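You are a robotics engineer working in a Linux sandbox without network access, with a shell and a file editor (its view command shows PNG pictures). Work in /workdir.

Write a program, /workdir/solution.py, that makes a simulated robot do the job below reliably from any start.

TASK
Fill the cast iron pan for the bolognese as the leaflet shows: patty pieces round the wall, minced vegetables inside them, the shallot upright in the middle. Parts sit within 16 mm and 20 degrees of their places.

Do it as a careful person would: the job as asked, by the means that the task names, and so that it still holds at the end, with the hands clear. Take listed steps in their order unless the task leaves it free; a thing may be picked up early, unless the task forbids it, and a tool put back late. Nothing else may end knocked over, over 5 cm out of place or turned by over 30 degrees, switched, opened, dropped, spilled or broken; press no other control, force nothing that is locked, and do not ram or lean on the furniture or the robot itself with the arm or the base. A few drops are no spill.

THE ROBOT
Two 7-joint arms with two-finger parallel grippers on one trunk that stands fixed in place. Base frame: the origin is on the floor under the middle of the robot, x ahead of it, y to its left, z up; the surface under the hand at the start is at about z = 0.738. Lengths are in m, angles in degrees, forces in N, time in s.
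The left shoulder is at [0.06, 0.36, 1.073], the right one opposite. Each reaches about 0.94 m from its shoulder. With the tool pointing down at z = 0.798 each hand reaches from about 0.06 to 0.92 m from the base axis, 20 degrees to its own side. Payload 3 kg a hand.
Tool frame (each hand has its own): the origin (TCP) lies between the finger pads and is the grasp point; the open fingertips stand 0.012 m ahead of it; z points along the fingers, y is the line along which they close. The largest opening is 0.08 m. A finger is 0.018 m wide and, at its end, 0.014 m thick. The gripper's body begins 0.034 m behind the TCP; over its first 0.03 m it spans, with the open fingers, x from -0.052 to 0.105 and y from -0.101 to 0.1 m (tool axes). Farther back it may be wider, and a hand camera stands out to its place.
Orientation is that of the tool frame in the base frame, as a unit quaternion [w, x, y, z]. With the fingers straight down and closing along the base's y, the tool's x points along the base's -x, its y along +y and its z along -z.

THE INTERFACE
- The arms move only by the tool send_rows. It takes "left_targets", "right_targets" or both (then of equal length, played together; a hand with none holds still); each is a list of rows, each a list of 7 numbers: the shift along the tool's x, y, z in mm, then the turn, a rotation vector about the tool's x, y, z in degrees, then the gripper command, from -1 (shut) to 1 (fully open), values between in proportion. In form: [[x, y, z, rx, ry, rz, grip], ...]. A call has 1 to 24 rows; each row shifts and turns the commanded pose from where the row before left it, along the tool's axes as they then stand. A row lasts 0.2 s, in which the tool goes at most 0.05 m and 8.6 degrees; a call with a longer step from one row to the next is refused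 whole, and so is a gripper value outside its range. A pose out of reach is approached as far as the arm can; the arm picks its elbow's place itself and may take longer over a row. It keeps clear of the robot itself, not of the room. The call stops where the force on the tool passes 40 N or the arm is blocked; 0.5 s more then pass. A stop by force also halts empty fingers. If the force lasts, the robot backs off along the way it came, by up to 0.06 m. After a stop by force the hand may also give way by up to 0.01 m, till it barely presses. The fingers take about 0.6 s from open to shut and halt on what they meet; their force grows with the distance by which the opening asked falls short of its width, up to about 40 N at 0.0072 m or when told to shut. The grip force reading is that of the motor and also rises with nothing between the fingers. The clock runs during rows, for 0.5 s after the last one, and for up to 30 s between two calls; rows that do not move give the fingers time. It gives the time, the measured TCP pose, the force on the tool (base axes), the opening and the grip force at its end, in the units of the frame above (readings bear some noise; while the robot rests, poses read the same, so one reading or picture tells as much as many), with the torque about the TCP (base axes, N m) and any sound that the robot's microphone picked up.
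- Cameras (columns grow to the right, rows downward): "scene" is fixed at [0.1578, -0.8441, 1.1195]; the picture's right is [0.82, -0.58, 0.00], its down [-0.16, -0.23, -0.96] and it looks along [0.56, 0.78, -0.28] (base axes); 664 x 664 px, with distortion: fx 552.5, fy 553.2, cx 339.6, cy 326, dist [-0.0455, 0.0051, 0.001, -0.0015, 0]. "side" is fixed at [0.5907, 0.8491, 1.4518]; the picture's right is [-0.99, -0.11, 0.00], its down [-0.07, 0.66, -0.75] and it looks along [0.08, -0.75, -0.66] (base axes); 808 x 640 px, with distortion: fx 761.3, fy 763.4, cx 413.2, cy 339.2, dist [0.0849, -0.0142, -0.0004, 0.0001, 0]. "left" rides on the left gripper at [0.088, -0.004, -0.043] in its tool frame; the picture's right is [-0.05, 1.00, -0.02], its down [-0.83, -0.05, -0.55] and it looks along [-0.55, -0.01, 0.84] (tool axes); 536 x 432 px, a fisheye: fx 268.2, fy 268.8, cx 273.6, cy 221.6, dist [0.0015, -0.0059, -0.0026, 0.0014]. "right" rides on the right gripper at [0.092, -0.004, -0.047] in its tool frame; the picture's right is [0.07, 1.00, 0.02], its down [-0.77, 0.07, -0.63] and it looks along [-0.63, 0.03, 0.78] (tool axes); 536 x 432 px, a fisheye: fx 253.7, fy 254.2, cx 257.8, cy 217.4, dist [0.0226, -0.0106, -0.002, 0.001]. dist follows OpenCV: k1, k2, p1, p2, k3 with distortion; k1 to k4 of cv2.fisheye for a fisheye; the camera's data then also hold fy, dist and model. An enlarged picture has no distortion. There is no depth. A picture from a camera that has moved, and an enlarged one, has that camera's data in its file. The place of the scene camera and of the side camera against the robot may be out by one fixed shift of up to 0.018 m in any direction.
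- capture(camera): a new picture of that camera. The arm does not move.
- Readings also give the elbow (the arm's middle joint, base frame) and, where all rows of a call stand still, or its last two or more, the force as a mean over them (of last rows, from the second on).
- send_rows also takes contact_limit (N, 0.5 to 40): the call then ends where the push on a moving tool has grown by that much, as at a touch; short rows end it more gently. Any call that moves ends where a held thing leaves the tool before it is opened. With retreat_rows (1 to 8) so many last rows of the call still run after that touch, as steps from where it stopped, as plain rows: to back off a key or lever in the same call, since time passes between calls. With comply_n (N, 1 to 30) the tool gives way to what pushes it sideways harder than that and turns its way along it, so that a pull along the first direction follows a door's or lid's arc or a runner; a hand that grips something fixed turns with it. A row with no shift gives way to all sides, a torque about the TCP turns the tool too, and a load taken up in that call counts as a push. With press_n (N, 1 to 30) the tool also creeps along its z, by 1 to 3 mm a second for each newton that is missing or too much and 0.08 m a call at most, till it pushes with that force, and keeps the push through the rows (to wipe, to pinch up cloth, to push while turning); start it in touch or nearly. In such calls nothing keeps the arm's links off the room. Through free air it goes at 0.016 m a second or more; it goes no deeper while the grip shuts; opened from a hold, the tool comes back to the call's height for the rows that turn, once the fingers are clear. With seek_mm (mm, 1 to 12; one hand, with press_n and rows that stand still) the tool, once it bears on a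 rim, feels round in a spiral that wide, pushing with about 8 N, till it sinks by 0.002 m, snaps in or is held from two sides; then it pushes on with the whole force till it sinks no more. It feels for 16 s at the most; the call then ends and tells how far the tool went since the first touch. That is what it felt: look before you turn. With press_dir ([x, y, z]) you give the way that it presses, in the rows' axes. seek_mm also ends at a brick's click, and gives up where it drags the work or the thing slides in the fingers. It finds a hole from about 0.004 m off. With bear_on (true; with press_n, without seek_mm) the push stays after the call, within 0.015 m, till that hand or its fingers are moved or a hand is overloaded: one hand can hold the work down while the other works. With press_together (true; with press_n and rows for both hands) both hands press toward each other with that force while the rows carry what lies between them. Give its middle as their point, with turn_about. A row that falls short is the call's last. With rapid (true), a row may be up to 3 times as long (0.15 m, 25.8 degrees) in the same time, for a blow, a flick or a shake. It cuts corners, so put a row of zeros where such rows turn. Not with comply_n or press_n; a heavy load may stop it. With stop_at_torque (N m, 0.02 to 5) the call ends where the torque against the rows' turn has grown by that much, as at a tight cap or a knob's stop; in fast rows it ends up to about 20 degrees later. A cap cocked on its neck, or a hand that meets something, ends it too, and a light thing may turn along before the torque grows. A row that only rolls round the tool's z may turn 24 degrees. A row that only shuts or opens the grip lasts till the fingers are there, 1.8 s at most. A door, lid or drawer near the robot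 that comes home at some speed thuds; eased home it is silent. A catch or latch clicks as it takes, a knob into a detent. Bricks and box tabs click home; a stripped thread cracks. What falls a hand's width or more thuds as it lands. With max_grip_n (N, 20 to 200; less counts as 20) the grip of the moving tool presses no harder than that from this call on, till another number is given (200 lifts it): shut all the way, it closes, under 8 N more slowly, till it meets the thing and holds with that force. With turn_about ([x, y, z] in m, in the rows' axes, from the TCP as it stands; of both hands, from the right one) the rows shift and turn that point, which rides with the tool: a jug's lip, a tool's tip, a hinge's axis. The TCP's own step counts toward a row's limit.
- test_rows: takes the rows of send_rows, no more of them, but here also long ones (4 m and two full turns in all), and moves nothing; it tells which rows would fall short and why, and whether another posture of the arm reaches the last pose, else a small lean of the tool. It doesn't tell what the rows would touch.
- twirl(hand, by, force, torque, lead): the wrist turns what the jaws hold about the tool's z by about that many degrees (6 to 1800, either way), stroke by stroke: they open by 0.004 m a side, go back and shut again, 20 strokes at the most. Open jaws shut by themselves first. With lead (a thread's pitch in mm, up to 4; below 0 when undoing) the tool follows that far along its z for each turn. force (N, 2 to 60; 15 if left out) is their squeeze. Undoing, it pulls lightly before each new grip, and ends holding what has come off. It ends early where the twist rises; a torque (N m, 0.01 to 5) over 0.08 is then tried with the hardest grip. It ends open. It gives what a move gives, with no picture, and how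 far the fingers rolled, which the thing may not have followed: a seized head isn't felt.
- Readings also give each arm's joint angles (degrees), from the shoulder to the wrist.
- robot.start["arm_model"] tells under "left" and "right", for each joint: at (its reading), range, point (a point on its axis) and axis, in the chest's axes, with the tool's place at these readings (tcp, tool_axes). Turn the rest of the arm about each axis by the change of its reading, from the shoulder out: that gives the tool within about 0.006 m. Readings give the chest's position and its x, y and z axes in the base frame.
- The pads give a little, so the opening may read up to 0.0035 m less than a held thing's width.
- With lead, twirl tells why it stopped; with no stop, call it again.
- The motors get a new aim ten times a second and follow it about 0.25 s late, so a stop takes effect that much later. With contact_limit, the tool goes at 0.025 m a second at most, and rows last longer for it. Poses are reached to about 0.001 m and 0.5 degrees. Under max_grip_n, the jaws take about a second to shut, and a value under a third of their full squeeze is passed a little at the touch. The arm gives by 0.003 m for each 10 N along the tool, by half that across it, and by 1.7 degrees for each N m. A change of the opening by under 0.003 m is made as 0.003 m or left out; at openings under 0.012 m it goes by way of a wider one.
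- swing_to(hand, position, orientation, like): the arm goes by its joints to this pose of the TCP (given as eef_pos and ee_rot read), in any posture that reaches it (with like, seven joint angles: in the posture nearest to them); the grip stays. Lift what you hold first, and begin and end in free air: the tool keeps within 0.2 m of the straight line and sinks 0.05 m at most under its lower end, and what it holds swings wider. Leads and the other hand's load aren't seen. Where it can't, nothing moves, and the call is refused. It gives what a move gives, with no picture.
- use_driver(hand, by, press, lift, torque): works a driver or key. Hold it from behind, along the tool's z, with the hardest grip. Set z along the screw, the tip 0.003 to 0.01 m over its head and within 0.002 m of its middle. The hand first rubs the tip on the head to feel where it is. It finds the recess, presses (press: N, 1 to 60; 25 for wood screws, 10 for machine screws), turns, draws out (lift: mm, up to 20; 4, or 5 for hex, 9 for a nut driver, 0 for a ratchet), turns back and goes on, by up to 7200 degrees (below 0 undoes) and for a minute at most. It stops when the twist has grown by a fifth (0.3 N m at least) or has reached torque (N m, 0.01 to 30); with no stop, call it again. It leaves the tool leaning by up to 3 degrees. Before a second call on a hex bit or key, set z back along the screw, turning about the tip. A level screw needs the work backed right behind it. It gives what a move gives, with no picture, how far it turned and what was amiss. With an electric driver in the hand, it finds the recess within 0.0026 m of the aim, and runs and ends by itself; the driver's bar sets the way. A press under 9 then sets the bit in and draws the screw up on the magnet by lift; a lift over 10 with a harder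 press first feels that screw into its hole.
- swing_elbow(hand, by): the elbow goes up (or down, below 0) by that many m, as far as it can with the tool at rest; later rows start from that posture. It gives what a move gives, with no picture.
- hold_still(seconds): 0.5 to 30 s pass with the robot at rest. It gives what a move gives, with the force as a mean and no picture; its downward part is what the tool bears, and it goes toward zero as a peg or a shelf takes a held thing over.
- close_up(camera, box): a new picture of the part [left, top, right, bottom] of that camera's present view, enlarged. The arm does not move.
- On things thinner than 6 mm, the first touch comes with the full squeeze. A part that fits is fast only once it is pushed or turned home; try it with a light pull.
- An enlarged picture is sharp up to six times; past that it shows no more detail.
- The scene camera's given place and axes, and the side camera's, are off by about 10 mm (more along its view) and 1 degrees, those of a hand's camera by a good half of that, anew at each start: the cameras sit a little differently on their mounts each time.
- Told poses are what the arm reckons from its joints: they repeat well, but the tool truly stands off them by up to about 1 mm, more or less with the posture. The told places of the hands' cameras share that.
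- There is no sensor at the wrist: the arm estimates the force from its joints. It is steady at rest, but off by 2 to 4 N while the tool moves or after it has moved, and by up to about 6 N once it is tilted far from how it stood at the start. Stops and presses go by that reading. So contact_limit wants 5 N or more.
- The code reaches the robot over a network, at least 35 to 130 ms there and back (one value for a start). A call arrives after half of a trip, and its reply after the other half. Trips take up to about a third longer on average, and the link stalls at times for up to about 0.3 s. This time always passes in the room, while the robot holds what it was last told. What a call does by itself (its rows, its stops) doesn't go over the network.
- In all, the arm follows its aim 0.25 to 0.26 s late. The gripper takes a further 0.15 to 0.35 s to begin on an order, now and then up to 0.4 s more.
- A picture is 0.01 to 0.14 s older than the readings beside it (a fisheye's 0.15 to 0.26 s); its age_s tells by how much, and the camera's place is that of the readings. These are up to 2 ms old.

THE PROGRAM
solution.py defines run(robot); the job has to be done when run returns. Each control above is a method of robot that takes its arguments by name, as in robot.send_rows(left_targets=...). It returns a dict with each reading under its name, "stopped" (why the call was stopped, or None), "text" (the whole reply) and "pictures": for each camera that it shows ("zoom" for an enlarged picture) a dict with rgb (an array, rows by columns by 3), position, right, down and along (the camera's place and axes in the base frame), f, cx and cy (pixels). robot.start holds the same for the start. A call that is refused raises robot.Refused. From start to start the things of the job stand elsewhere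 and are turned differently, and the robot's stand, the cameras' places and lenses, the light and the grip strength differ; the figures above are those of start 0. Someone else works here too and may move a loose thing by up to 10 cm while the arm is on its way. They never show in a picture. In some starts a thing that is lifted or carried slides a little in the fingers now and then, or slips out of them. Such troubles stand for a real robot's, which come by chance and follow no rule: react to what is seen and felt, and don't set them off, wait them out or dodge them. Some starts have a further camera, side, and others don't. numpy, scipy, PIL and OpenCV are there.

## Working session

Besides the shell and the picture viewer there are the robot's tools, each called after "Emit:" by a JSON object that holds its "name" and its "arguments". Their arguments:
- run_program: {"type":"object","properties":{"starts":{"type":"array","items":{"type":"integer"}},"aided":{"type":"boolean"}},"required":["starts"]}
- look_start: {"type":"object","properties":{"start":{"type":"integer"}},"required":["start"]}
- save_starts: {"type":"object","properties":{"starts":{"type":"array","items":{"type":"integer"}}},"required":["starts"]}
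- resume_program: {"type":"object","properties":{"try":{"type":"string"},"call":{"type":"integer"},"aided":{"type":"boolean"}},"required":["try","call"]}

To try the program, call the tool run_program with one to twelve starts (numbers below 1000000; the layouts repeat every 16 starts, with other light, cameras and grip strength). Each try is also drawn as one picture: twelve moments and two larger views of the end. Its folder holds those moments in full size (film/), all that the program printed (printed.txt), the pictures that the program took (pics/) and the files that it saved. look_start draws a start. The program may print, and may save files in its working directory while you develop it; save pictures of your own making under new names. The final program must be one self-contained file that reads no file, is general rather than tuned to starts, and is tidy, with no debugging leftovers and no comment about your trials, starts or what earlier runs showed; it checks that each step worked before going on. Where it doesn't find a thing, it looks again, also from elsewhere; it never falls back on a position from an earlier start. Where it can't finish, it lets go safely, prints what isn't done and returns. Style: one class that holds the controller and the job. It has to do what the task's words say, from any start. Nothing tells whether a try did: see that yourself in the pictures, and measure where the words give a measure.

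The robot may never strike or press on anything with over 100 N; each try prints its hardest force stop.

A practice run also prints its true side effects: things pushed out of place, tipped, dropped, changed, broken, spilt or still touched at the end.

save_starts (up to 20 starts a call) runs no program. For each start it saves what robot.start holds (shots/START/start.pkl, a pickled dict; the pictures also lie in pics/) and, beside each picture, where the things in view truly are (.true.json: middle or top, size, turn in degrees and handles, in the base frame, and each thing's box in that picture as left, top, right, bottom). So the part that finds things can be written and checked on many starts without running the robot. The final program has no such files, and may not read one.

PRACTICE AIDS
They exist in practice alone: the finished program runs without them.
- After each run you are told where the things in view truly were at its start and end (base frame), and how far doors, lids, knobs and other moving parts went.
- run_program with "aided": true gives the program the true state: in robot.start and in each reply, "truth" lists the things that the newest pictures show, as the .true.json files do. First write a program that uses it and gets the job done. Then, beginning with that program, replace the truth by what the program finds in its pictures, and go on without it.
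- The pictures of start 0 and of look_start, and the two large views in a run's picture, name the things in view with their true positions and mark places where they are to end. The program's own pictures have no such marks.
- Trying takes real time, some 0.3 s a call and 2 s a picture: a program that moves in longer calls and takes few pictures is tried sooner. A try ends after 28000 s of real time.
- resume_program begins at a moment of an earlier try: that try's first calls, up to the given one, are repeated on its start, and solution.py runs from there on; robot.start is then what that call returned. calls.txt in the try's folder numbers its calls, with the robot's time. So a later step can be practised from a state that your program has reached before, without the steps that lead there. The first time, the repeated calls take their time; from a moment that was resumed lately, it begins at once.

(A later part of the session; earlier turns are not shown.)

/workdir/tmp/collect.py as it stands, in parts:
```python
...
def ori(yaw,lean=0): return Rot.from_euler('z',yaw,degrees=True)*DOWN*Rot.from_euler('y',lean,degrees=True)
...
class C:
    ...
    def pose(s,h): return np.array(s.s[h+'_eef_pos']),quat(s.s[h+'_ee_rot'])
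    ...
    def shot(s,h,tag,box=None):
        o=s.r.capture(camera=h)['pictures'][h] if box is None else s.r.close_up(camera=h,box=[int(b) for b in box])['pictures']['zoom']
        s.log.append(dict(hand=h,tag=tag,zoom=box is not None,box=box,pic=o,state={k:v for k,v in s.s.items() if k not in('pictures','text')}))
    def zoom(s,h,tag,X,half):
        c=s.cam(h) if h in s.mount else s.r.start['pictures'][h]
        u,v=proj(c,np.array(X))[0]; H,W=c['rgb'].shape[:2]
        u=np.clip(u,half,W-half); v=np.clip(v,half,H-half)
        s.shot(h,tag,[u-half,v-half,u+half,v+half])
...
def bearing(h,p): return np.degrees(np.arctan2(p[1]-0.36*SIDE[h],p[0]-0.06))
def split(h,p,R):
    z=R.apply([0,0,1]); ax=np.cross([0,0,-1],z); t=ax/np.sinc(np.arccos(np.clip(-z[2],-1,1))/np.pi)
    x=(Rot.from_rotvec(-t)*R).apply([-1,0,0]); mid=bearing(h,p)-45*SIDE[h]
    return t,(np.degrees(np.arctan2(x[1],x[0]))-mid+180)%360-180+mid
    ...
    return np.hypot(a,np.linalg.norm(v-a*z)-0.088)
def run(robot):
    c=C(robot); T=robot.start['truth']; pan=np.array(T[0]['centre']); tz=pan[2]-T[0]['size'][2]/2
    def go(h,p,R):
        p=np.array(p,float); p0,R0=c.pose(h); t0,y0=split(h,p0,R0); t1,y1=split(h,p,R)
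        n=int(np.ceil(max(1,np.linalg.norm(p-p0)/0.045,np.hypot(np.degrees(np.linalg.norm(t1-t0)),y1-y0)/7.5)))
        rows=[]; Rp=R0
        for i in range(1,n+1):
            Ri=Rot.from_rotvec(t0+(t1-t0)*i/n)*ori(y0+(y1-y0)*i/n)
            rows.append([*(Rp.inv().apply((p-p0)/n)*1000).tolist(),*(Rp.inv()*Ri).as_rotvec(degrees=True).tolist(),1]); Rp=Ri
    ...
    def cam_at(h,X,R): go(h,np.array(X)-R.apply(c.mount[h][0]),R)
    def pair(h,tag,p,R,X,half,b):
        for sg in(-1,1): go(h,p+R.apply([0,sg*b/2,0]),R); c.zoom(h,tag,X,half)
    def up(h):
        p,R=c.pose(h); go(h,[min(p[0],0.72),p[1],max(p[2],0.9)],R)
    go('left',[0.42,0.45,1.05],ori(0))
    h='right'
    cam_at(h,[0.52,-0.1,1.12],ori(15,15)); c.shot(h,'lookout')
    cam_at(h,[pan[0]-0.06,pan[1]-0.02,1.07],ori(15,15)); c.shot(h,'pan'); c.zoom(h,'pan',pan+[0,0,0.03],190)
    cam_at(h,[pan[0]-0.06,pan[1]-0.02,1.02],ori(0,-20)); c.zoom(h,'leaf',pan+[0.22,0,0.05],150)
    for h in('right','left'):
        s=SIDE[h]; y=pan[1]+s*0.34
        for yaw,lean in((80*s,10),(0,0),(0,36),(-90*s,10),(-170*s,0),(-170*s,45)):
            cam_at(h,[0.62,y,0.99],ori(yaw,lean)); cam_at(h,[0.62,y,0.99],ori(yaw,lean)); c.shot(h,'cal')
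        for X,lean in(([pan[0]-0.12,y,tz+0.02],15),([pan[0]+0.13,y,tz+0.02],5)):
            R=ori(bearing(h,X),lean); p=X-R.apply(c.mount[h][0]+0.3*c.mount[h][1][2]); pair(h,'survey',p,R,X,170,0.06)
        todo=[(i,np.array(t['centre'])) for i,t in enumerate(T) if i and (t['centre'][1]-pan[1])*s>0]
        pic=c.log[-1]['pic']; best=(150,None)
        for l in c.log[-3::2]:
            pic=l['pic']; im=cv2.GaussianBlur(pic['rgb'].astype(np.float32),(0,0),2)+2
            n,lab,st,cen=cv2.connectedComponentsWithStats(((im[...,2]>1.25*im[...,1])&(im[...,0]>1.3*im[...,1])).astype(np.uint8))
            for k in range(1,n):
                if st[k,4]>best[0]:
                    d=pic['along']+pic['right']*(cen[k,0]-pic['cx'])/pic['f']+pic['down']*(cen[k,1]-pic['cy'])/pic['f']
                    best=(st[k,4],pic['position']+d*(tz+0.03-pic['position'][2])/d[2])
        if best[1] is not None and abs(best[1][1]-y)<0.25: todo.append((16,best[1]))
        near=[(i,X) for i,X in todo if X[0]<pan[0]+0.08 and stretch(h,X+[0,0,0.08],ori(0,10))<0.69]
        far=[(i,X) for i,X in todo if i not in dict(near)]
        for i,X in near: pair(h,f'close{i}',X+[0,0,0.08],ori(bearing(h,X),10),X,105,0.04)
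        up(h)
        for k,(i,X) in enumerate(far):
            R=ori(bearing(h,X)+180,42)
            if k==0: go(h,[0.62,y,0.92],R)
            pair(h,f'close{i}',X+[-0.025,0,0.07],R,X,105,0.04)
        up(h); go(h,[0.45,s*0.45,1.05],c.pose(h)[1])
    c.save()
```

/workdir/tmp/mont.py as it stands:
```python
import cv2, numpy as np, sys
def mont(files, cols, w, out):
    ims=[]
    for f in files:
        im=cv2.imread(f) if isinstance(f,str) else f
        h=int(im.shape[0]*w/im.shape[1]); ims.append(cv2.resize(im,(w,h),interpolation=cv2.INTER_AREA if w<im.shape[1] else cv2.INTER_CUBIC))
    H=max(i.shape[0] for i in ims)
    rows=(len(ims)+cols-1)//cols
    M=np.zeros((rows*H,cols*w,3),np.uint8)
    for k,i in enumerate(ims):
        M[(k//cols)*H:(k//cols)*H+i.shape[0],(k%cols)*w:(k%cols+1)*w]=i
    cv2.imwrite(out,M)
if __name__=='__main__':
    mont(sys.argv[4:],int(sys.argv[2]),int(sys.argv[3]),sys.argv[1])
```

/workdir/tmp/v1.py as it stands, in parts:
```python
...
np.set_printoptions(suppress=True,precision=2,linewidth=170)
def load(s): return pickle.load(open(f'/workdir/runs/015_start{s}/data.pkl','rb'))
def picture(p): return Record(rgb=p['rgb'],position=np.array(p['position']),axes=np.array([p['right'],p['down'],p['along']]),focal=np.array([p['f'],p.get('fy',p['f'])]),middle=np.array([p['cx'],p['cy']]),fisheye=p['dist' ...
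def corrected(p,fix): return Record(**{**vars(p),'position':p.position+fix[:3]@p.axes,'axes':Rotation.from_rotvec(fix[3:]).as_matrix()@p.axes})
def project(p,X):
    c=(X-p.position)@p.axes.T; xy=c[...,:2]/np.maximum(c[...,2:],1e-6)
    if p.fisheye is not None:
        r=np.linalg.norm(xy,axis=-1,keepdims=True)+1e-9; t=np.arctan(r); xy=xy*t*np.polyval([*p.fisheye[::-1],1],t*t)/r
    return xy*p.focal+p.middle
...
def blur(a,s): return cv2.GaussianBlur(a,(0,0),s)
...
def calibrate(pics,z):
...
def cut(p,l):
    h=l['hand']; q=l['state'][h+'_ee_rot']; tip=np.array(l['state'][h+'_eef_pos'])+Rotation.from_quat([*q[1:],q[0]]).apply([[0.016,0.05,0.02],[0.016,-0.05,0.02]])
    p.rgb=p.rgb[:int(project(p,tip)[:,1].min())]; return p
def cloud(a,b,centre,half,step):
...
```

View /workdir/tmp/m.png

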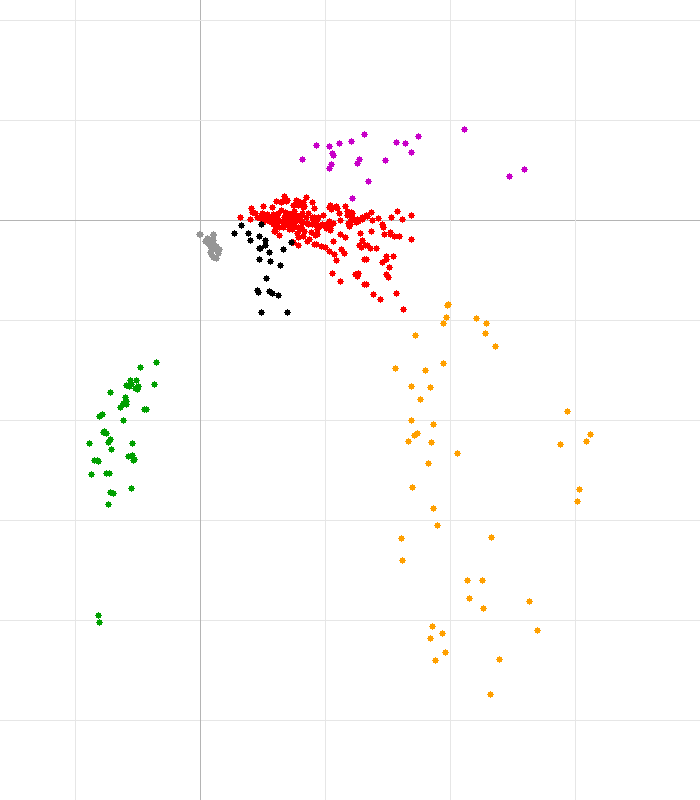

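```bash
cd /workdir/tmp; cat > t3.py <<'E'
from v1 import *
from mont import mont
F=pickle.load(open('fix.pkl','rb')); ims=[]; SH={}
for s in range(160,172):
    d=load(s); T=d['truth']; tz=T[0]['centre'][2]-T[0]['size'][2]/2; R=min(T[0]['size'][:2])/2
    L=[l for l in d['log'] if l['tag']=='close16' and l['hand']=='left']
    if not L: print(s,'none'); continue
    def mask(p,uv=None):
        A=blur(p.rgb.astype(np.float32),0.8)+3; k=np.log(A[...,0]*A[...,2]**2/A[...,1]**3); u,v=(268,268) if uv is None else uv.astype(int)
        r=110 if uv is None else 6; top=np.percentile(k[v-r:v+r,u-r:u+r],92 if uv is None else 50)
        n,lab,st,cen=cv2.connectedComponentsWithStats((k>0.45*top+0.1).astype(np.uint8)); j=1+np.argmax(st[1:,4]/(20+np.hypot(cen[1:,0]-u,cen[1:,1]-v))**2); return np.argwhere(lab==j)[:,::-1]
    P=[corrected(picture(l['pic']),F[s,'left']) for l in L]; M=[mask(p) for p in P]
    X=least_squares(lambda x:np.concatenate([project(p,x)-m.mean(0) for p,m in zip(P,M)]),[0.8,0.2,0.77]).x
    for l in d['log']:
        if l['tag']=='leaf' or (l['tag']=='survey' and l['hand']=='left'):
            p=corrected(picture(l['pic']),F[s,l['hand']]); uv=project(p,X)
            if (uv>40).all() and (uv<496).all(): P.append(p); M.append(mask(p,uv))
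    D=np.array([[np.cos(t),np.sin(t)] for t in np.arange(24)*np.pi/12]); fr=np.array([0,0.08,0.2,0.35,0.5,0.65,0.8,1])
    def model(x): return np.concatenate([np.c_[x[:2]+r*D,np.full(24,x[2]+f*x[3])] for f,r in zip(fr,x[4:])])
    z0=tz+(0.01 if X[2]-tz>0.026 else 0); x0=np.r_[X[:2],z0,0.046,np.array([7,11,15,17,17,14,9,3])/1000]
    r=least_squares(lambda x:np.r_[np.concatenate([((project(p,model(x))@D.T).max(0)-(m@D.T).max(0))/p.focal[0]*np.linalg.norm(X-p.position)*1000 for p,m in zip(P,M)]),(x[2]-z0)*1e4,(x-x0)[4:]*100],x0,loss='soft_l1',f_scale=0.5,x_scale=0.001)
    print(s,len(P),round(R,4),r.x[:2]*1000,round((X[2]-tz)*1000,1),r.x[3:]*1000*0.14/R,np.median(abs(r.fun)).round(2)); SH[s]=np.r_[r.x[:2],z0]
    if len(P)>4 or s==167:
        p=P[2]; u,v=project(p,X).astype(int); im=cv2.resize(p.rgb[v-40:v+40,u-40:u+40],None,fx=4,fy=4,interpolation=cv2.INTER_CUBIC)[::-1,::-1,::-1].astype(np.float32); ims.append(np.clip(im*240/np.percentile(im,99),0,255).astype(np.uint8))
pickle.dump(SH,open('shallot.pkl','wb')); mont(ims,4,320,'m.png')
E
python3 t3.py
```

```text
160 6 0.149 [846.02 223.99] 38.3 [50.95  3.86  9.25 14.15 15.53 16.44 14.21  8.46  1.43] 0.29
161 5 0.1505 [708.79 323.08] 28.6 [36.27  6.51 14.5  14.12 15.01 15.3  11.2   8.59 -3.6 ] 0.54
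162 6 0.1465 [766.88 272.28] 35.7 [44.22  6.73 13.75 15.27 16.02 16.71 15.97  8.6   5.73] 0.33
163 none
164 6 0.136 [878.18 337.97] 35.8 [49.47  3.85  9.71 14.18 11.47 16.32 15.19  9.28  2.56] 0.55
165 6 0.1375 [862.57 277.65] 23.7 [49.74  7.46 12.29 17.05 17.03 17.01 15.42  9.16  2.54] 0.39
166 none
167 6 0.1315 [825.82 252.69] 37.8 [44.88 10.04 13.05 16.25 16.53 16.82 14.62  9.6   2.86] 0.39
168 4 0.1435 [904.89 282.99] 38.1 [44.84  6.83 10.74 13.97 14.56 15.35 16.08  8.78  5.67] 0.42
169 6 0.142 [843.62 304.38] 34.6 [48.22  7.19 11.46 14.97 16.   16.57 15.71  8.87  1.11] 0.38
170 7 0.139 [925.73 157.95] 27.1 [38.37 14.05 11.08 15.11 16.21 16.1  13.22  8.83 -3.25] 0.58
171 6 0.143 [785.47 459.65] 22.4 [47.89  4.86  8.83 14.95 15.53 16.1  14.58  8.81  3.08] 0.64
```

View /workdir/tmp/m.png

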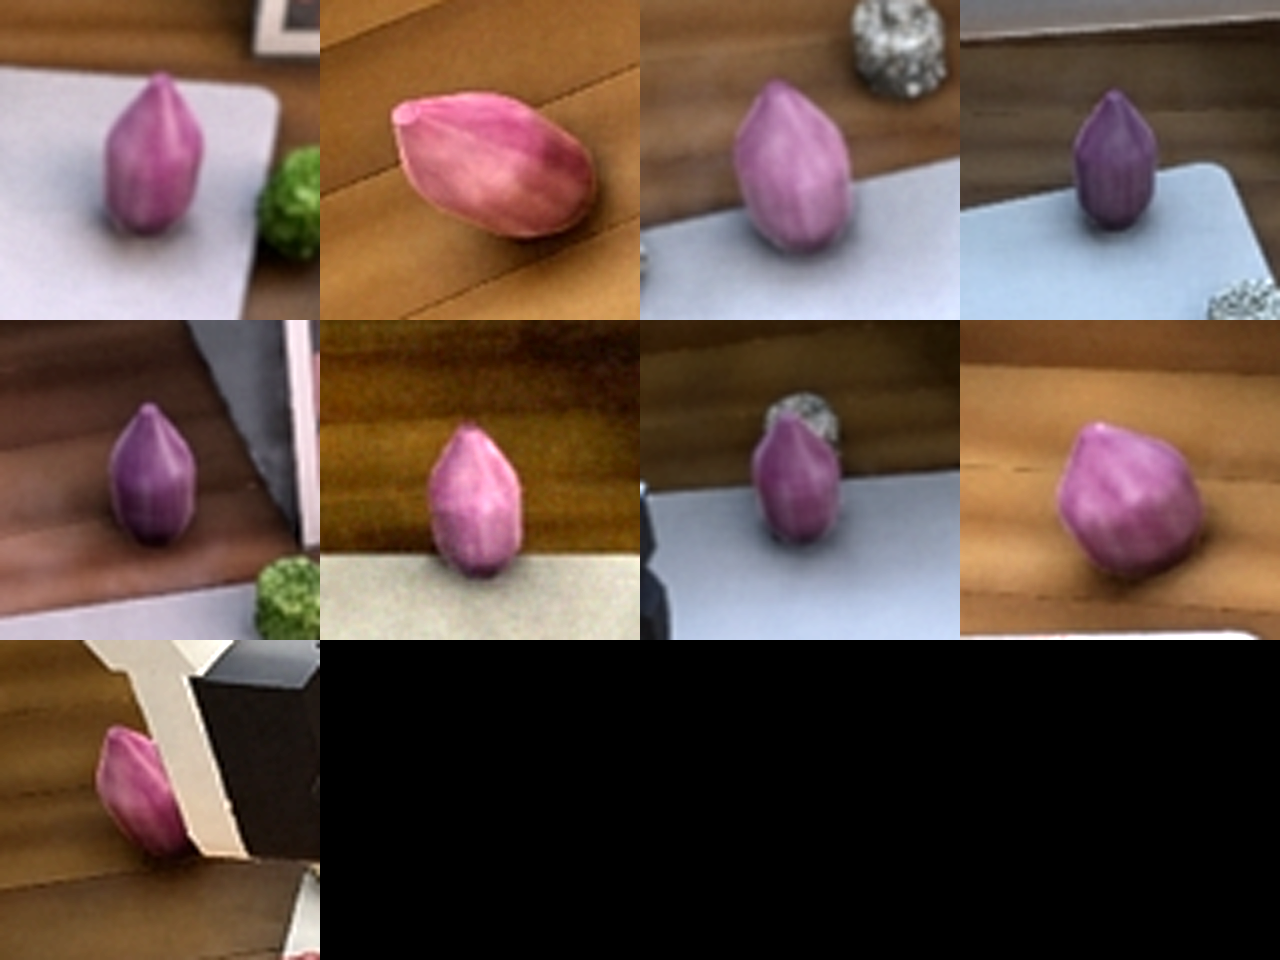

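```bash
cd /workdir/tmp; cat > v2.py <<'E'
from v1 import *
from scipy.spatial import cKDTree
UP=np.array([0,0,1.])
CIRCLE=np.array([[np.cos(t),np.sin(t),0] for t in np.arange(24)*np.pi/12])
SIZE={'patty':(0.143,0.082),'veg':(0.107,0.075)}
def unit(v): return v/np.linalg.norm(v,axis=-1,keepdims=True)
def tilt_to(a):
    return Rotation.from_rotvec(np.cross(UP,a)/np.sinc(np.arccos(np.clip(a[2],-0.9999,1))/np.pi))
def drum(P,c,a,r,h,e=0.004):
    d=P-c; z=d@a; q=np.c_[np.sqrt(np.maximum((d*d).sum(1)-z*z,0))-r+e,abs(z)-h+e]
    return np.linalg.norm(np.maximum(q,0),axis=1)+np.minimum(q.max(1),0)-e
def fit(P,c,a,r,h):
    for _ in range(3):
        Q=P[abs(drum(P,c,a,r,h))<0.007]; Q=Q[::len(Q)//250+1]
        if len(Q)<15: break
        B=tilt_to(a).as_matrix()[:,:2]
        x=least_squares(lambda x:np.r_[drum(Q,c+x[:3],unit(a+B@x[3:]),r,h),0.005*x[3:],0.1*x[:3]],np.zeros(5),loss='cauchy',f_scale=0.0015,x_scale=[1,1,1,50,50],max_nfev=12).x
        c,a=c+x[:3],unit(a+B@x[3:])
    return c,a
E
cat > t4.py <<'E'
from v2 import *
from mont import mont
F=pickle.load(open('fix.pkl','rb')); E=[]; ims=[]
for s in range(160,172):
    d=load(s); T=d['truth']; tz=T[0]['centre'][2]-T[0]['size'][2]/2; R=min(T[0]['size'][:2])/2
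    for i in range(1,16):
        L=[l for l in d['log'] if l['tag']==f'close{i}']; h=L[0]['hand']; P=[corrected(picture(l['pic']),F[s,h]) for l in L]; X=np.array(T[i]['centre'])
        c=cloud(*P,np.r_[X[:2],tz+0.03],0.05,0.0005); z=c.points[...,2]-tz
        pts=c.points[c.ok&(c.ncc>0.5)&(z>0.014)&(z<0.07)]; r,hh=np.array(SIZE['patty' if i<11 else 'veg'])*R
        near=pts[np.linalg.norm((pts-X)[:,:2]-[0.004,-0.004],axis=1)<0.014]
        if len(near)<10: print('few',s,i); continue
        cc,a=fit(pts,np.median(near,0)-hh*UP,UP,r,hh); e=(cc-X)*1000; v=unit((X-(P[0].position+P[1].position)/2)*[1,1,0])
        E.append((s,i,h=='left',e@v,e@np.cross(UP,v),e[2],np.degrees(np.arccos(abs(a[2]))),T[i].get('tilt',0),(abs(drum(pts,cc,a,r,hh))<0.002).sum()*0.0005**2/(np.pi*r*r),v[0]))
E=np.array(E)
for n,m in(('patty',E[:,1]<11),('veg',E[:,1]>10)):
    for k,mm in(('near',E[:,9]>0),('far',E[:,9]<0)): print(n,k,(m&mm).sum(),'mean',E[m&mm,3:9].mean(0),'sd',E[m&mm,3:9].std(0))
print(E[(np.linalg.norm(E[:,3:6],axis=1)>3.2)|(abs(E[:,6]-E[:,7])>9)|(E[:,7]>0)|(E[:,8]<0.5)])
E
time python3 t4.py
```

```text
patty near 110 mean [ 1.24  0.53 -0.11  5.2   0.38  0.9 ] sd [1.45 1.55 1.3  3.4  2.81 0.16]
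patty far 10 mean [-0.24  0.55 -0.35  3.6   0.    0.9 ] sd [1.52 1.52 1.83 1.45 0.   0.1 ]
veg near 28 mean [0.65 0.73 0.03 3.39 0.93 1.14] sd [1.02 1.2  1.83 4.69 4.82 0.11]
veg far 32 mean [0.06 0.57 0.03 4.88 1.62 0.91] sd [1.35 1.12 3.13 6.26 6.34 0.15]
[[160.     2.     1.     2.56   0.44   2.44  19.85  21.     1.09   0.99]
 [160.     4.     1.     2.2   -0.35  -2.44   7.85   0.     0.74   1.  ]
 [160.     7.     0.     0.88  -0.17   0.57   9.41   0.     0.29   0.98]
 [160.     9.     0.     2.77   2.79   0.46   1.19   0.     1.09   0.99]
 [160.    10.     1.     2.54   0.74   2.62   8.5    0.     1.08   1.  ]
 [160.    12.     1.     0.14   0.28   6.56   2.09   0.     1.09  -1.  ]
 [160.    14.     1.     0.51   0.41  -0.07  29.02  29.     1.04  -0.88]
 [160.    15.     1.     0.12   0.85   0.26  26.02  23.     0.94  -0.68]
 [161.     1.     0.     3.93   1.27  -2.56   4.01   0.     0.99   0.91]
 [161.     5.     0.    -2.3    1.07   2.92   2.83   0.     1.09   0.94]
 [161.     6.     1.     3.67  -0.91  -1.88   4.38   0.     0.85   0.95]
 [161.     9.     0.     6.1    2.07  -1.61   3.38   0.     0.62   1.  ]
 [161.    10.     1.     0.59  -3.6   -1.38   3.52   0.     0.86   0.99]
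 [161.    14.     0.    -0.91   0.95   4.03   1.14   0.     0.97  -0.97]
 [162.     8.     1.    -1.9    4.88   1.18   9.4    0.     0.75   0.94]
 [162.     9.     0.     0.42  -3.84   1.53   1.77   0.     0.86   1.  ]
 [162.    10.     1.     0.65   1.3   -0.86  13.05   0.     0.76   0.97]
 [162.    13.     1.    -0.37  -0.44   3.25   4.38   0.     0.96  -1.  ]
 [163.     3.     0.     1.29   4.31   0.6    6.7    0.     0.78   0.92]
 [163.     4.     1.     3.19  -0.01  -3.57   2.95   0.     1.04   0.94]
 [163.     6.     1.     0.16  -0.46  -1.25  22.    21.     0.81   0.88]
 [163.     8.     1.     1.09   2.79  -1.6    2.54   0.     0.94   1.  ]
 [163.    10.     1.     0.89   3.18  -2.41   4.66   0.     1.12   0.95]
 [163.    11.     1.     2.57   0.88  -3.13   1.94   0.     1.16   1.  ]
 [163.    13.     0.     0.76   1.28  -0.21  26.25  26.     0.97   1.  ]
 [164.     5.     0.     1.71  -1.61  -2.36   4.7    0.     0.78  -0.95]
 [164.     7.     0.     2.3    3.28  -0.7    2.31   0.     1.     1.  ]
 [164.     9.     0.    -2.01   0.42   2.54   1.75   0.     1.07  -0.97]
 [164.    14.     1.     2.06   1.62  -6.09   2.88   0.     0.99  -0.49]
 [165.     3.     0.    -0.54  -1.5    2.8    3.02   0.     0.75   0.99]
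 [165.    10.     1.     2.76   1.68  -1.81   3.76   0.     0.86   0.94]
 [165.    14.     1.    -0.04   1.28  -4.2    2.61   0.     0.93  -0.96]
 [166.     7.     0.     2.34   4.08  -1.79   5.49   0.     0.92  -0.97]
 [166.     8.     1.     2.89  -1.51  -1.9    4.3    0.     0.8    0.99]
 [166.    10.     1.     2.72   0.24  -2.12   2.92   0.     0.93   0.95]
 [166.    11.     0.     2.36   2.52  -3.46   1.45   0.     0.96  -0.97]
 [166.    13.     0.     2.52  -2.41  -3.44   5.28   0.     1.07   0.98]
 [167.     1.     0.     0.76   0.08   0.82  10.45   0.     0.83   0.99]
 [167.     2.     1.     0.81   0.9    0.32  10.68   0.     0.84   0.99]
 [167.     4.     1.     0.63  -0.28   0.57  13.41   0.     0.84   1.  ]
 [167.     5.     0.     3.21  -0.29  -0.29   1.4    0.     0.81   0.99]
 [167.     8.     1.     2.56   1.7   -1.66   4.08   0.     0.85   0.96]
 [167.    11.     0.    -5.52   3.52   5.65   6.29   0.     0.57  -0.94]
 [167.    14.     1.     0.31  -0.15  -1.21   9.66   0.     0.55  -0.98]
 [168.     3.     0.     0.48   4.18  -0.78   6.78   0.     0.75   0.95]
 [168.     4.     1.    -0.79   2.13   0.44   8.9    0.     0.39   0.99]
 [168.     7.     0.     1.84   2.66  -1.78   2.76   0.     0.92   0.96]
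 [168.    14.     1.     0.03   0.     4.28   4.3    0.     0.48  -0.82]
 [168.    15.     1.     2.36   1.51  -5.91   2.34   0.     0.84  -0.99]
 [169.     2.     1.     0.58   1.47  -0.38  10.28   0.     0.76   0.99]
 [169.     5.     0.     3.27   1.1   -1.04   9.18   0.     0.76   1.  ]
 [169.     8.     1.     3.44   1.15  -1.93   5.61   0.     0.89   0.91]
 [169.     9.     0.     0.69   2.24  -1.39   1.95   0.     0.48   1.  ]
 [169.    14.     1.    -1.64   1.07   5.14   2.76   0.     0.93   0.99]
 [170.     2.     1.     2.44  -2.07   0.76   0.46   0.     0.96   1.  ]
 [170.     4.     1.     1.82   2.93   0.15   6.03   0.     0.94   0.96]
 [170.     5.     0.     0.17   3.66  -1.24   6.34   0.     0.99   0.99]
 [170.     8.     1.     3.89  -1.74   1.34   2.01   0.     0.91   0.94]
 [170.    11.     1.     0.5    1.37   5.92   1.01   0.     1.05  -0.81]
 [170.    12.     0.     0.96   1.98  -2.82   4.67   0.     1.09   0.99]
 [170.    15.     1.     0.55   2.96  -2.69   2.38   0.     1.06  -1.  ]
 [171.     1.     0.     2.09  -0.47   0.18   9.61   0.     0.69   0.99]
 [171.     5.     0.     3.74  -1.41  -2.82   5.41   0.     0.85   1.  ]
 [171.     8.     1.     3.28   2.34   1.07   4.09   0.     0.92   0.9 ]
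 [171.    13.     1.     0.87   3.07   0.41   2.58   0.     0.99   1.  ]]
real	0m8.096s
user	0m8.108s
sys	0m0.150s
```

```bash
cd /workdir/tmp; sed -e 's/^print(E\[(np.linalg.*//' -e '/^for n,m in/,/^    for k,mm/d' t4.py > t5.py; cat >> t5.py <<'E'
rows=[]; cur=None
for e in E:
    s,i=int(e[0]),int(e[1])
    if cur!=s: d=load(s); cur=s
    k=[j for j,l in enumerate(d['log']) if l['tag']==f'close{i}'][0]; h=d['log'][k]['hand']; p=[np.array(d['log'][k+j]['pic']['position']) for j in(-1,0,1)]
    J=[np.array(d['log'][k+j]['state'][h+'_joint angles']) for j in(-1,0,1)]
    b=unit(p[2]-p[1]); rows.append((s,i,e[5],(p[1]-p[0])@b*1000,np.linalg.norm(p[1]-p[0])*1000,np.linalg.norm(p[2]-p[1])*1000,abs(J[1]-J[0]).max(),abs(J[2]-J[1]).max(),J[1][5],d['log'][k]['pic']['age_s']))
rows=np.array(rows); print(rows[np.argsort(-abs(rows[:,2]))[:16]])
for lo,hi in((-400,-100),(-100,-20),(-20,20),(20,100),(100,400)):
    m=(rows[:,3]>lo)&(rows[:,3]<=hi)&(rows[:,6]<100); print(lo,hi,m.sum(),rows[m,2].mean().round(2),rows[m,2].std().round(2))
E
python3 t5.py; sed -n 50,56p ../runs/015_start160/calls.txt
```

```text
[[ 160.     12.      6.56  -19.25  269.46   39.66  144.      5.1     9.9     0.18]
 [ 164.     14.     -6.09 -274.78  290.     40.92   33.6     8.     -8.7     0.22]
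 [ 170.     11.      5.92   60.65  227.6    39.4   134.9     5.8    -0.7     0.19]
 [ 168.     15.     -5.91 -193.95  195.21   40.03   11.2     7.4    -4.3     0.25]
 [ 167.     11.      5.65  -93.85  318.29   38.79  169.4     7.4   -19.1     0.22]
 [ 169.     14.      5.14   -6.05  122.11   40.37   34.6     4.     63.3     0.17]
 [ 168.     14.      4.28  -11.59  242.48   36.58  132.6     6.7     4.7     0.23]
 [ 165.     14.     -4.2    19.43  151.86   40.75  108.1     3.7    -3.2     0.18]
 [ 161.     14.      4.03  -30.32   67.96   39.44   38.2     3.7     3.7     0.21]
 [ 163.      4.     -3.57 -136.97  161.58   42.39   16.3     4.8    46.3     0.2 ]
 [ 166.     11.     -3.46 -137.63  137.87   42.56   16.1     7.8   -14.7     0.22]
 [ 166.     13.     -3.44  -55.26   69.06   40.07   11.3     3.6    61.1     0.21]
 [ 162.     13.      3.25    1.18  148.94   41.36  137.2     6.2     1.2     0.25]
 [ 163.     11.     -3.13   90.83  125.78   39.52   30.3     3.     71.9     0.2 ]
 [ 171.      7.     -2.99  107.08  268.93   40.26   92.      6.5   -20.6     0.2 ]
 [ 161.      5.      2.92  -99.59  121.44   40.76   18.2     3.2    61.      0.21]]
-400 -100 53 -0.5 1.92
-100 -20 37 -0.15 1.59
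-20 20 22 0.06 1.68
20 100 33 0.16 1.2
100 400 17 -0.18 1.21
50 58.4 s send_rows
51 58.5 s close_up
52 60.3 s send_rows
53 60.4 s close_up
54 61.6 s send_rows
55 61.6 s close_up
56 63.8 s send_rows
```

```bash
cd /workdir; python3 - <<'E'
s=open('tmp/collect.py').read()
s=s.replace("def run(robot):","""def posture(side,p,M):
    z=M[:,2]; F=p-0.207*z-[0.06,0.36*side,1.073]; f=F.copy()
    for _ in range(3):
        u=f-(f@z)*z; u/=np.linalg.norm(u); W=F-0.088*u; D=np.linalg.norm(W); b=np.arctan2(W[1],W[0])
        sl=np.arcsin(W[2]/D)-np.arccos(min(1,(D*D+0.3928**2-0.3266**2)/(2*D*0.3928)))-0.2116
        f=np.array([np.cos(sl)*np.cos(b),np.cos(sl)*np.sin(b),np.sin(sl)])
    return D,np.degrees(np.arctan2(f@u,f@z))
def run(robot):""")
s=s.replace("    def up(h):","""    def five(h,tag,p,R,X,half,b):
        for k,y in enumerate((-0.035,-0.035,0,0.035,0.035)):
            if k in(1,4): c.s=robot.hold_still(seconds=1.5)
            else: go(h,p+R.apply([0,y,0]),R)
            c.zoom(h,tag,X,half)
    def up(h):""").replace("pair(h,f'close","five(h,f'close")
s=s.replace("cam_at(h,[pan[0]-0.06,pan[1]-0.02,1.02],ori(0,-20)); c.zoom(h,'leaf',pan+[0.22,0,0.05],150)","""for dy in(0.01,-0.07): cam_at(h,[pan[0]-0.1,pan[1]+dy,1.08],ori(0,-12)); c.shot(h,'leafraw'); c.zoom(h,'leaf',pan+[0.22,0,0.05],200)""")
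s=s.replace("""            R=ori(bearing(h,X)+180,42)
            if k==0: go(h,[0.62,y,0.92],R)
""","""            L=next((L for L in range(10,45,3) if posture(s,X+[-0.025,0,0.07],ori(bearing(h,X)+180,L).as_matrix())[0]<0.706),42); R=ori(bearing(h,X)+180,L)
            if X[0]>pan[0]+0.1 and abs(X[1]-pan[1])<0.3: continue
            if abs(split(h,*c.pose(h))[1])<90: go(h,[0.66,y,0.92],ori(bearing(h,X)+180,10))
""")
s=s.replace("for yaw,lean in((80*s,10),(0,0),(0,36),(-90*s,10),(-170*s,0),(-170*s,45)):","for yaw,lean in((80*s,10),(0,0),(0,36),(-90*s,10),(-170*s,0)):")
open('solution.py','w').write(s)
E
```

```text
(no output)
```

Emit:
{"name": "run_program", "arguments": {"starts": [172,173,174,175], "aided": true}}

```text
start 172: the program ran to its end; ended at 217 s after 209 calls; force stops 0; side effects: none; picture: runs/016_start172/film.png
truly, at the start (base frame, m): cast iron pan middle [0.691, -0.165, 0.777], turned -86.0 degrees; patty piece middle [0.553, -0.395, 0.763], turned 98.0 degrees; patty piece middle [0.615, 0.248, 0.768], turned 82.0 degrees; patty piece middle [0.577, -0.517, 0.768], turned -65.0 degrees; patty piece middle [0.636, 0.056, 0.768], turned -42.0 degrees; patty piece middle [0.713, -0.544, 0.768], turned 122.0 degrees; patty piece middle [0.553, 0.08, 0.768], turned -108.0 degrees; patty piece middle [0.733, -0.381, 0.768], turned 83.0 degrees; patty piece middle [0.677, 0.208, 0.768], turned -29.0 degrees; patty piece middle [0.864, -0.452, 0.768], turned -165.0 degrees; patty piece middle [0.571, 0.156, 0.768], turned 40.0 degrees; minced carrot portion middle [0.843, 0.172, 0.766], turned 178.0 degrees; minced celery portion middle [0.782, 0.064, 0.766], turned 167.0 degrees; minced onion portion middle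 [0.768, -0.539, 0.766], turned 0.0 degrees; minced carrot portion middle [0.818, -0.474, 0.766], turned 17.0 degrees; minced celery portion middle [0.761, -0.605, 0.766], turned 176.0 degrees
truly, at the end (base frame, m): cast iron pan middle [0.691, -0.165, 0.777], turned -86.0 degrees; patty piece middle [0.553, -0.395, 0.763], turned 98.0 degrees; patty piece middle [0.615, 0.248, 0.768], turned 82.0 degrees; patty piece middle [0.577, -0.517, 0.768], turned -65.0 degrees; patty piece middle [0.636, 0.056, 0.768], turned -42.0 degrees; patty piece middle [0.713, -0.544, 0.768], turned 122.0 degrees; patty piece middle [0.553, 0.08, 0.768], turned -108.0 degrees; patty piece middle [0.733, -0.381, 0.768], turned 83.0 degrees; patty piece middle [0.677, 0.208, 0.768], turned -29.0 degrees; patty piece middle [0.864, -0.452, 0.768], turned -165.0 degrees; patty piece middle [0.571, 0.156, 0.768], turned 40.0 degrees; minced carrot portion middle [0.843, 0.172, 0.766], turned 178.0 degrees; minced celery portion middle [0.782, 0.064, 0.766], turned 167.0 degrees; minced onion portion middle [0.768, -0.539, 0.766], turned 0.0 degrees; minced carrot portion middle [0.818, -0.474, 0.766], turned 17.0 degrees; minced celery portion middle [0.761, -0.605, 0.766], turned 176.0 degrees

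start 173: the program ran to its end; ended at 225 s after 209 calls; force stops 0; side effects: none; picture: runs/016_start173/film.png
truly, at the start (base frame, m): cast iron pan middle [0.662, -0.061, 0.76], turned -85.0 degrees; patty piece middle [0.652, -0.302, 0.753], turned -151.0 degrees; patty piece middle [0.621, 0.336, 0.753], turned 163.0 degrees; patty piece middle [0.62, -0.431, 0.753], turned 54.0 degrees; patty piece middle [0.553, 0.188, 0.753], turned -27.0 degrees; patty piece middle [0.577, -0.496, 0.753], turned 106.0 degrees; patty piece middle [0.676, 0.177, 0.753], turned 113.0 degrees; patty piece middle [0.793, -0.314, 0.753], turned 53.0 degrees; patty piece middle [0.65, 0.225, 0.753], turned -68.0 degrees; patty piece middle [0.652, -0.481, 0.753], turned 18.0 degrees; patty piece middle [0.479, 0.224, 0.743], turned 12.0 degrees; minced carrot portion middle [0.576, -0.339, 0.752], turned 100.0 degrees; minced celery portion middle [0.78, -0.427, 0.752], turned -153.0 degrees; minced onion portion middle [0.842, -0.402, 0.752], turned 93.0 degrees; minced carrot portion middle [0.762, 0.17, 0.752], turned 112.0 degrees; minced celery portion middle [0.816, 0.262, 0.742], turned -154.0 degrees
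truly, at the end (base frame, m): cast iron pan middle [0.662, -0.061, 0.76], turned -85.0 degrees; patty piece middle [0.652, -0.302, 0.753], turned -151.0 degrees; patty piece middle [0.621, 0.336, 0.753], turned 163.0 degrees; patty piece middle [0.62, -0.431, 0.753], turned 54.0 degrees; patty piece middle [0.553, 0.188, 0.753], turned -27.0 degrees; patty piece middle [0.577, -0.496, 0.753], turned 106.0 degrees; patty piece middle [0.676, 0.177, 0.753], turned 113.0 degrees; patty piece middle [0.793, -0.314, 0.753], turned 53.0 degrees; patty piece middle [0.65, 0.225, 0.753], turned -68.0 degrees; patty piece middle [0.652, -0.481, 0.753], turned 18.0 degrees; patty piece middle [0.479, 0.224, 0.743], turned 12.0 degrees; minced carrot portion middle [0.576, -0.339, 0.752], turned 100.0 degrees; minced celery portion middle [0.78, -0.427, 0.752], turned -153.0 degrees; minced onion portion middle [0.842, -0.402, 0.752], turned 93.0 degrees; minced carrot portion middle [0.762, 0.17, 0.752], turned 112.0 degrees; minced celery portion middle [0.816, 0.262, 0.742], turned -154.0 degrees

start 174: the program ran to its end; ended at 233 s after 217 calls; force stops 0; side effects: none; picture: runs/016_start174/film.png
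truly, at the start (base frame, m): cast iron pan middle [0.723, -0.09, 0.776], turned -96.0 degrees; patty piece middle [0.906, -0.355, 0.768], turned -31.0 degrees; patty piece middle [0.642, 0.338, 0.768], turned 68.0 degrees; patty piece middle [0.674, -0.418, 0.768], turned 109.0 degrees; patty piece middle [0.591, 0.25, 0.768], turned 108.0 degrees; patty piece middle [0.749, -0.517, 0.768], turned -14.0 degrees; patty piece middle [0.588, 0.161, 0.768], turned -139.0 degrees; patty piece middle [0.634, -0.373, 0.768], turned -67.0 degrees; patty piece middle [0.682, 0.129, 0.768], turned 165.0 degrees; patty piece middle [0.718, -0.317, 0.768], turned 22.0 degrees; patty piece middle [0.651, 0.198, 0.768], turned -112.0 degrees; minced carrot portion middle [0.745, 0.259, 0.767], turned -51.0 degrees; minced celery portion middle [0.816, 0.286, 0.767], turned -45.0 degrees; minced onion portion middle [0.663, -0.542, 0.767], turned 24.0 degrees; minced carrot portion middle [0.692, -0.502, 0.767], turned 12.0 degrees; minced celery portion middle [0.759, 0.394, 0.758], turned -72.0 degrees
truly, at the end (base frame, m): cast iron pan middle [0.723, -0.09, 0.776], turned -96.0 degrees; patty piece middle [0.906, -0.355, 0.768], turned -31.0 degrees; patty piece middle [0.642, 0.338, 0.768], turned 68.0 degrees; patty piece middle [0.674, -0.418, 0.768], turned 109.0 degrees; patty piece middle [0.591, 0.25, 0.768], turned 108.0 degrees; patty piece middle [0.749, -0.517, 0.768], turned -14.0 degrees; patty piece middle [0.588, 0.161, 0.768], turned -139.0 degrees; patty piece middle [0.634, -0.373, 0.768], turned -67.0 degrees; patty piece middle [0.682, 0.129, 0.768], turned 165.0 degrees; patty piece middle [0.718, -0.317, 0.768], turned 22.0 degrees; patty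 piece middle [0.651, 0.198, 0.768], turned -112.0 degrees; minced carrot portion middle [0.745, 0.259, 0.767], turned -51.0 degrees; minced celery portion middle [0.816, 0.286, 0.767], turned -45.0 degrees; minced onion portion middle [0.663, -0.542, 0.767], turned 24.0 degrees; minced carrot portion middle [0.692, -0.502, 0.767], turned 12.0 degrees; minced celery portion middle [0.759, 0.394, 0.758], turned -72.0 degrees

start 175: the program ran to its end; ended at 231 s after 210 calls; force stops 0; side effects: none; picture: runs/016_start175/film.png
truly, at the start (base frame, m): cast iron pan middle [0.697, 0.0, 0.758], turned -92.0 degrees; patty piece middle [0.8, -0.322, 0.751], turned 132.0 degrees; patty piece middle [0.632, 0.376, 0.751], turned 16.0 degrees; patty piece middle [0.889, -0.359, 0.751], turned -69.0 degrees; patty piece middle [0.69, 0.311, 0.751], turned -149.0 degrees; patty piece middle [0.633, -0.421, 0.751], turned 60.0 degrees; patty piece middle [0.547, 0.207, 0.746], turned 122.0 degrees; patty piece middle [0.822, -0.205, 0.751], turned 10.0 degrees; patty piece middle [0.59, 0.313, 0.751], turned 53.0 degrees; patty piece middle [0.668, -0.381, 0.751], turned 52.0 degrees; patty piece middle [0.608, 0.238, 0.751], turned -170.0 degrees; minced carrot portion middle [0.786, 0.347, 0.751], turned -170.0 degrees; minced celery portion middle [0.732, -0.301, 0.751], turned -10.0 degrees; minced onion portion middle [0.88, -0.268, 0.751], turned 42.0 degrees; minced carrot portion middle [0.736, 0.486, 0.74], turned -155.0 degrees; minced celery portion middle [0.807, 0.388, 0.751], turned -69.0 degrees
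truly, at the end (base frame, m): cast iron pan middle [0.697, 0.0, 0.758], turned -92.0 degrees; patty piece middle [0.8, -0.322, 0.751], turned 132.0 degrees; patty piece middle [0.632, 0.376, 0.751], turned 16.0 degrees; patty piece middle [0.889, -0.359, 0.751], turned -69.0 degrees; patty piece middle [0.69, 0.311, 0.751], turned -149.0 degrees; patty piece middle [0.633, -0.421, 0.751], turned 60.0 degrees; patty piece middle [0.547, 0.207, 0.746], turned 122.0 degrees; patty piece middle [0.822, -0.205, 0.751], turned 10.0 degrees; patty piece middle [0.59, 0.313, 0.751], turned 53.0 degrees; patty piece middle [0.668, -0.381, 0.751], turned 52.0 degrees; patty piece middle [0.608, 0.238, 0.751], turned -170.0 degrees; minced carrot portion middle [0.786, 0.347, 0.751], turned -170.0 degrees; minced celery portion middle [0.732, -0.301, 0.751], turned -10.0 degrees; minced onion portion middle [0.88, -0.268, 0.751], turned 42.0 degrees; minced carrot portion middle [0.736, 0.486, 0.74], turned -155.0 degrees; minced celery portion middle [0.807, 0.388, 0.751], turned -69.0 degrees
right [0.71  0.002 1.003] [0.7035, -0.0025, 1.0061] None
```

```bash
cd /workdir/tmp; sed -i "s#runs/015_start{s}#runs/{'015' if s<172 else '016'}_start{s}#; s#open(f'/workdir/runs/\(.*\)data.pkl'#open(f\"/workdir/runs/\1data.pkl\"#" v1.py; cat > t6.py <<'E'
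from v2 import *
exec('def posture'+open('../solution.py').read().split('def posture')[1].split('def run')[0])
F=pickle.load(open('fix.pkl','rb')); E=[]; J=[]
for s in range(172,176):
    d=load(s); T=d['truth']; tz=T[0]['centre'][2]-T[0]['size'][2]/2; R=min(T[0]['size'][:2])/2
    for h in('right','left'):
        P=[cut(picture(l['pic']),l) for l in d['log'] if l['hand']==h and l['tag']=='cal']; F[s,h],n,e=calibrate([P[2]]+P[:2]+P[3:],tz+0.025); print(s,h,n,round(e,2),end='; ')
    for l in d['log']:
        h=l['hand']; q=l['state'][h+'_ee_rot']; j=l['state'][h+'_joint angles']; J.append((*posture(1 if h=='left' else -1,np.array(l['state'][h+'_eef_pos']),Rotation.from_quat([*q[1:],q[0]]).as_matrix()),j[5],j[4],j[3],j[2]))
    for i in range(1,16):
        L=[l for l in d['log'] if l['tag']==f'close{i}']
        if not L: continue
        h=L[0]['hand']; P=[corrected(picture(l['pic']),F[s,h]) for l in L]; X=np.array(T[i]['centre']); row=[]
        for a,b in((0,2),(1,2),(2,3),(2,4),(0,3),(1,3),(1,4)):
            c=cloud(P[a],P[b],np.r_[X[:2],tz+0.03],0.04,0.0005); z=c.points[...,2]-tz
            pts=c.points[c.ok&(c.ncc>0.5)&(z>0.01)&(z<0.07)]; r,hh=np.array(SIZE['patty' if i<11 else 'veg'])*R
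            near=pts[np.linalg.norm((pts-X)[:,:2],axis=1)<0.014]; cc,a=fit(pts,np.median(near,0)-hh*UP,UP,r,hh); row.append((cc-X)[2]*1000)
        E.append(row+[np.linalg.norm(P[0].position-P[1].position)*1000,np.linalg.norm(P[3].position-P[4].position)*1000,np.linalg.norm((cc-X)[:2])*1000,(abs(drum(pts,cc,a,r,hh))<0.002).sum()*0.0005**2/(np.pi*r*r)])
pickle.dump(F,open('fix.pkl','wb')); E=np.array(E); print(); print(E.mean(0)); print(E.std(0)); print(abs(E).max(0))
J=np.array(J); print(J[np.argsort(J[:,2])[:40:8]]); print(J[np.argsort(-J[:,0])[:60:12]])
E
python3 t6.py
```

```text
172 right 165 0.41; 172 left 257 0.26; 173 right 262 0.38; 173 left 234 0.26; 174 right 117 0.36; 174 left 221 0.19; 175 right 222 0.27; 175 left 256 0.25; 
[-0.11 -0.28 -0.42 -0.95 -0.26 -0.3  -0.51  0.17  0.11  1.94  0.79]
[1.86 1.62 1.73 1.35 1.18 1.04 0.64 0.18 0.08 0.9  0.17]
[5.26 4.71 4.22 4.3  3.12 2.97 1.75 1.14 0.42 5.42 1.09]
[[  0.39  33.79  34.6  -14.3  141.5   28.7 ]
 [  0.58  29.12  35.3  -38.3   97.6   30.5 ]
 [  0.6   31.77  36.9  -34.9   92.9   28.2 ]
 [  0.58  29.56  38.2  -44.5   96.1   36.7 ]
 [  0.39  40.01  39.9    0.7  141.6   15.8 ]]
[[  0.72 104.84 105.2   -2.1   25.9    6.6 ]
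 [  0.68  46.2   49.7  -30.7   61.6   27.2 ]
 [  0.67  98.24  98.2   -3.5   68.8   -4.3 ]
 [  0.66  42.19  53.6  -52.5   70.6   47.  ]
 [  0.66  95.77  95.9   -1.5   75.5    4.7 ]]
```

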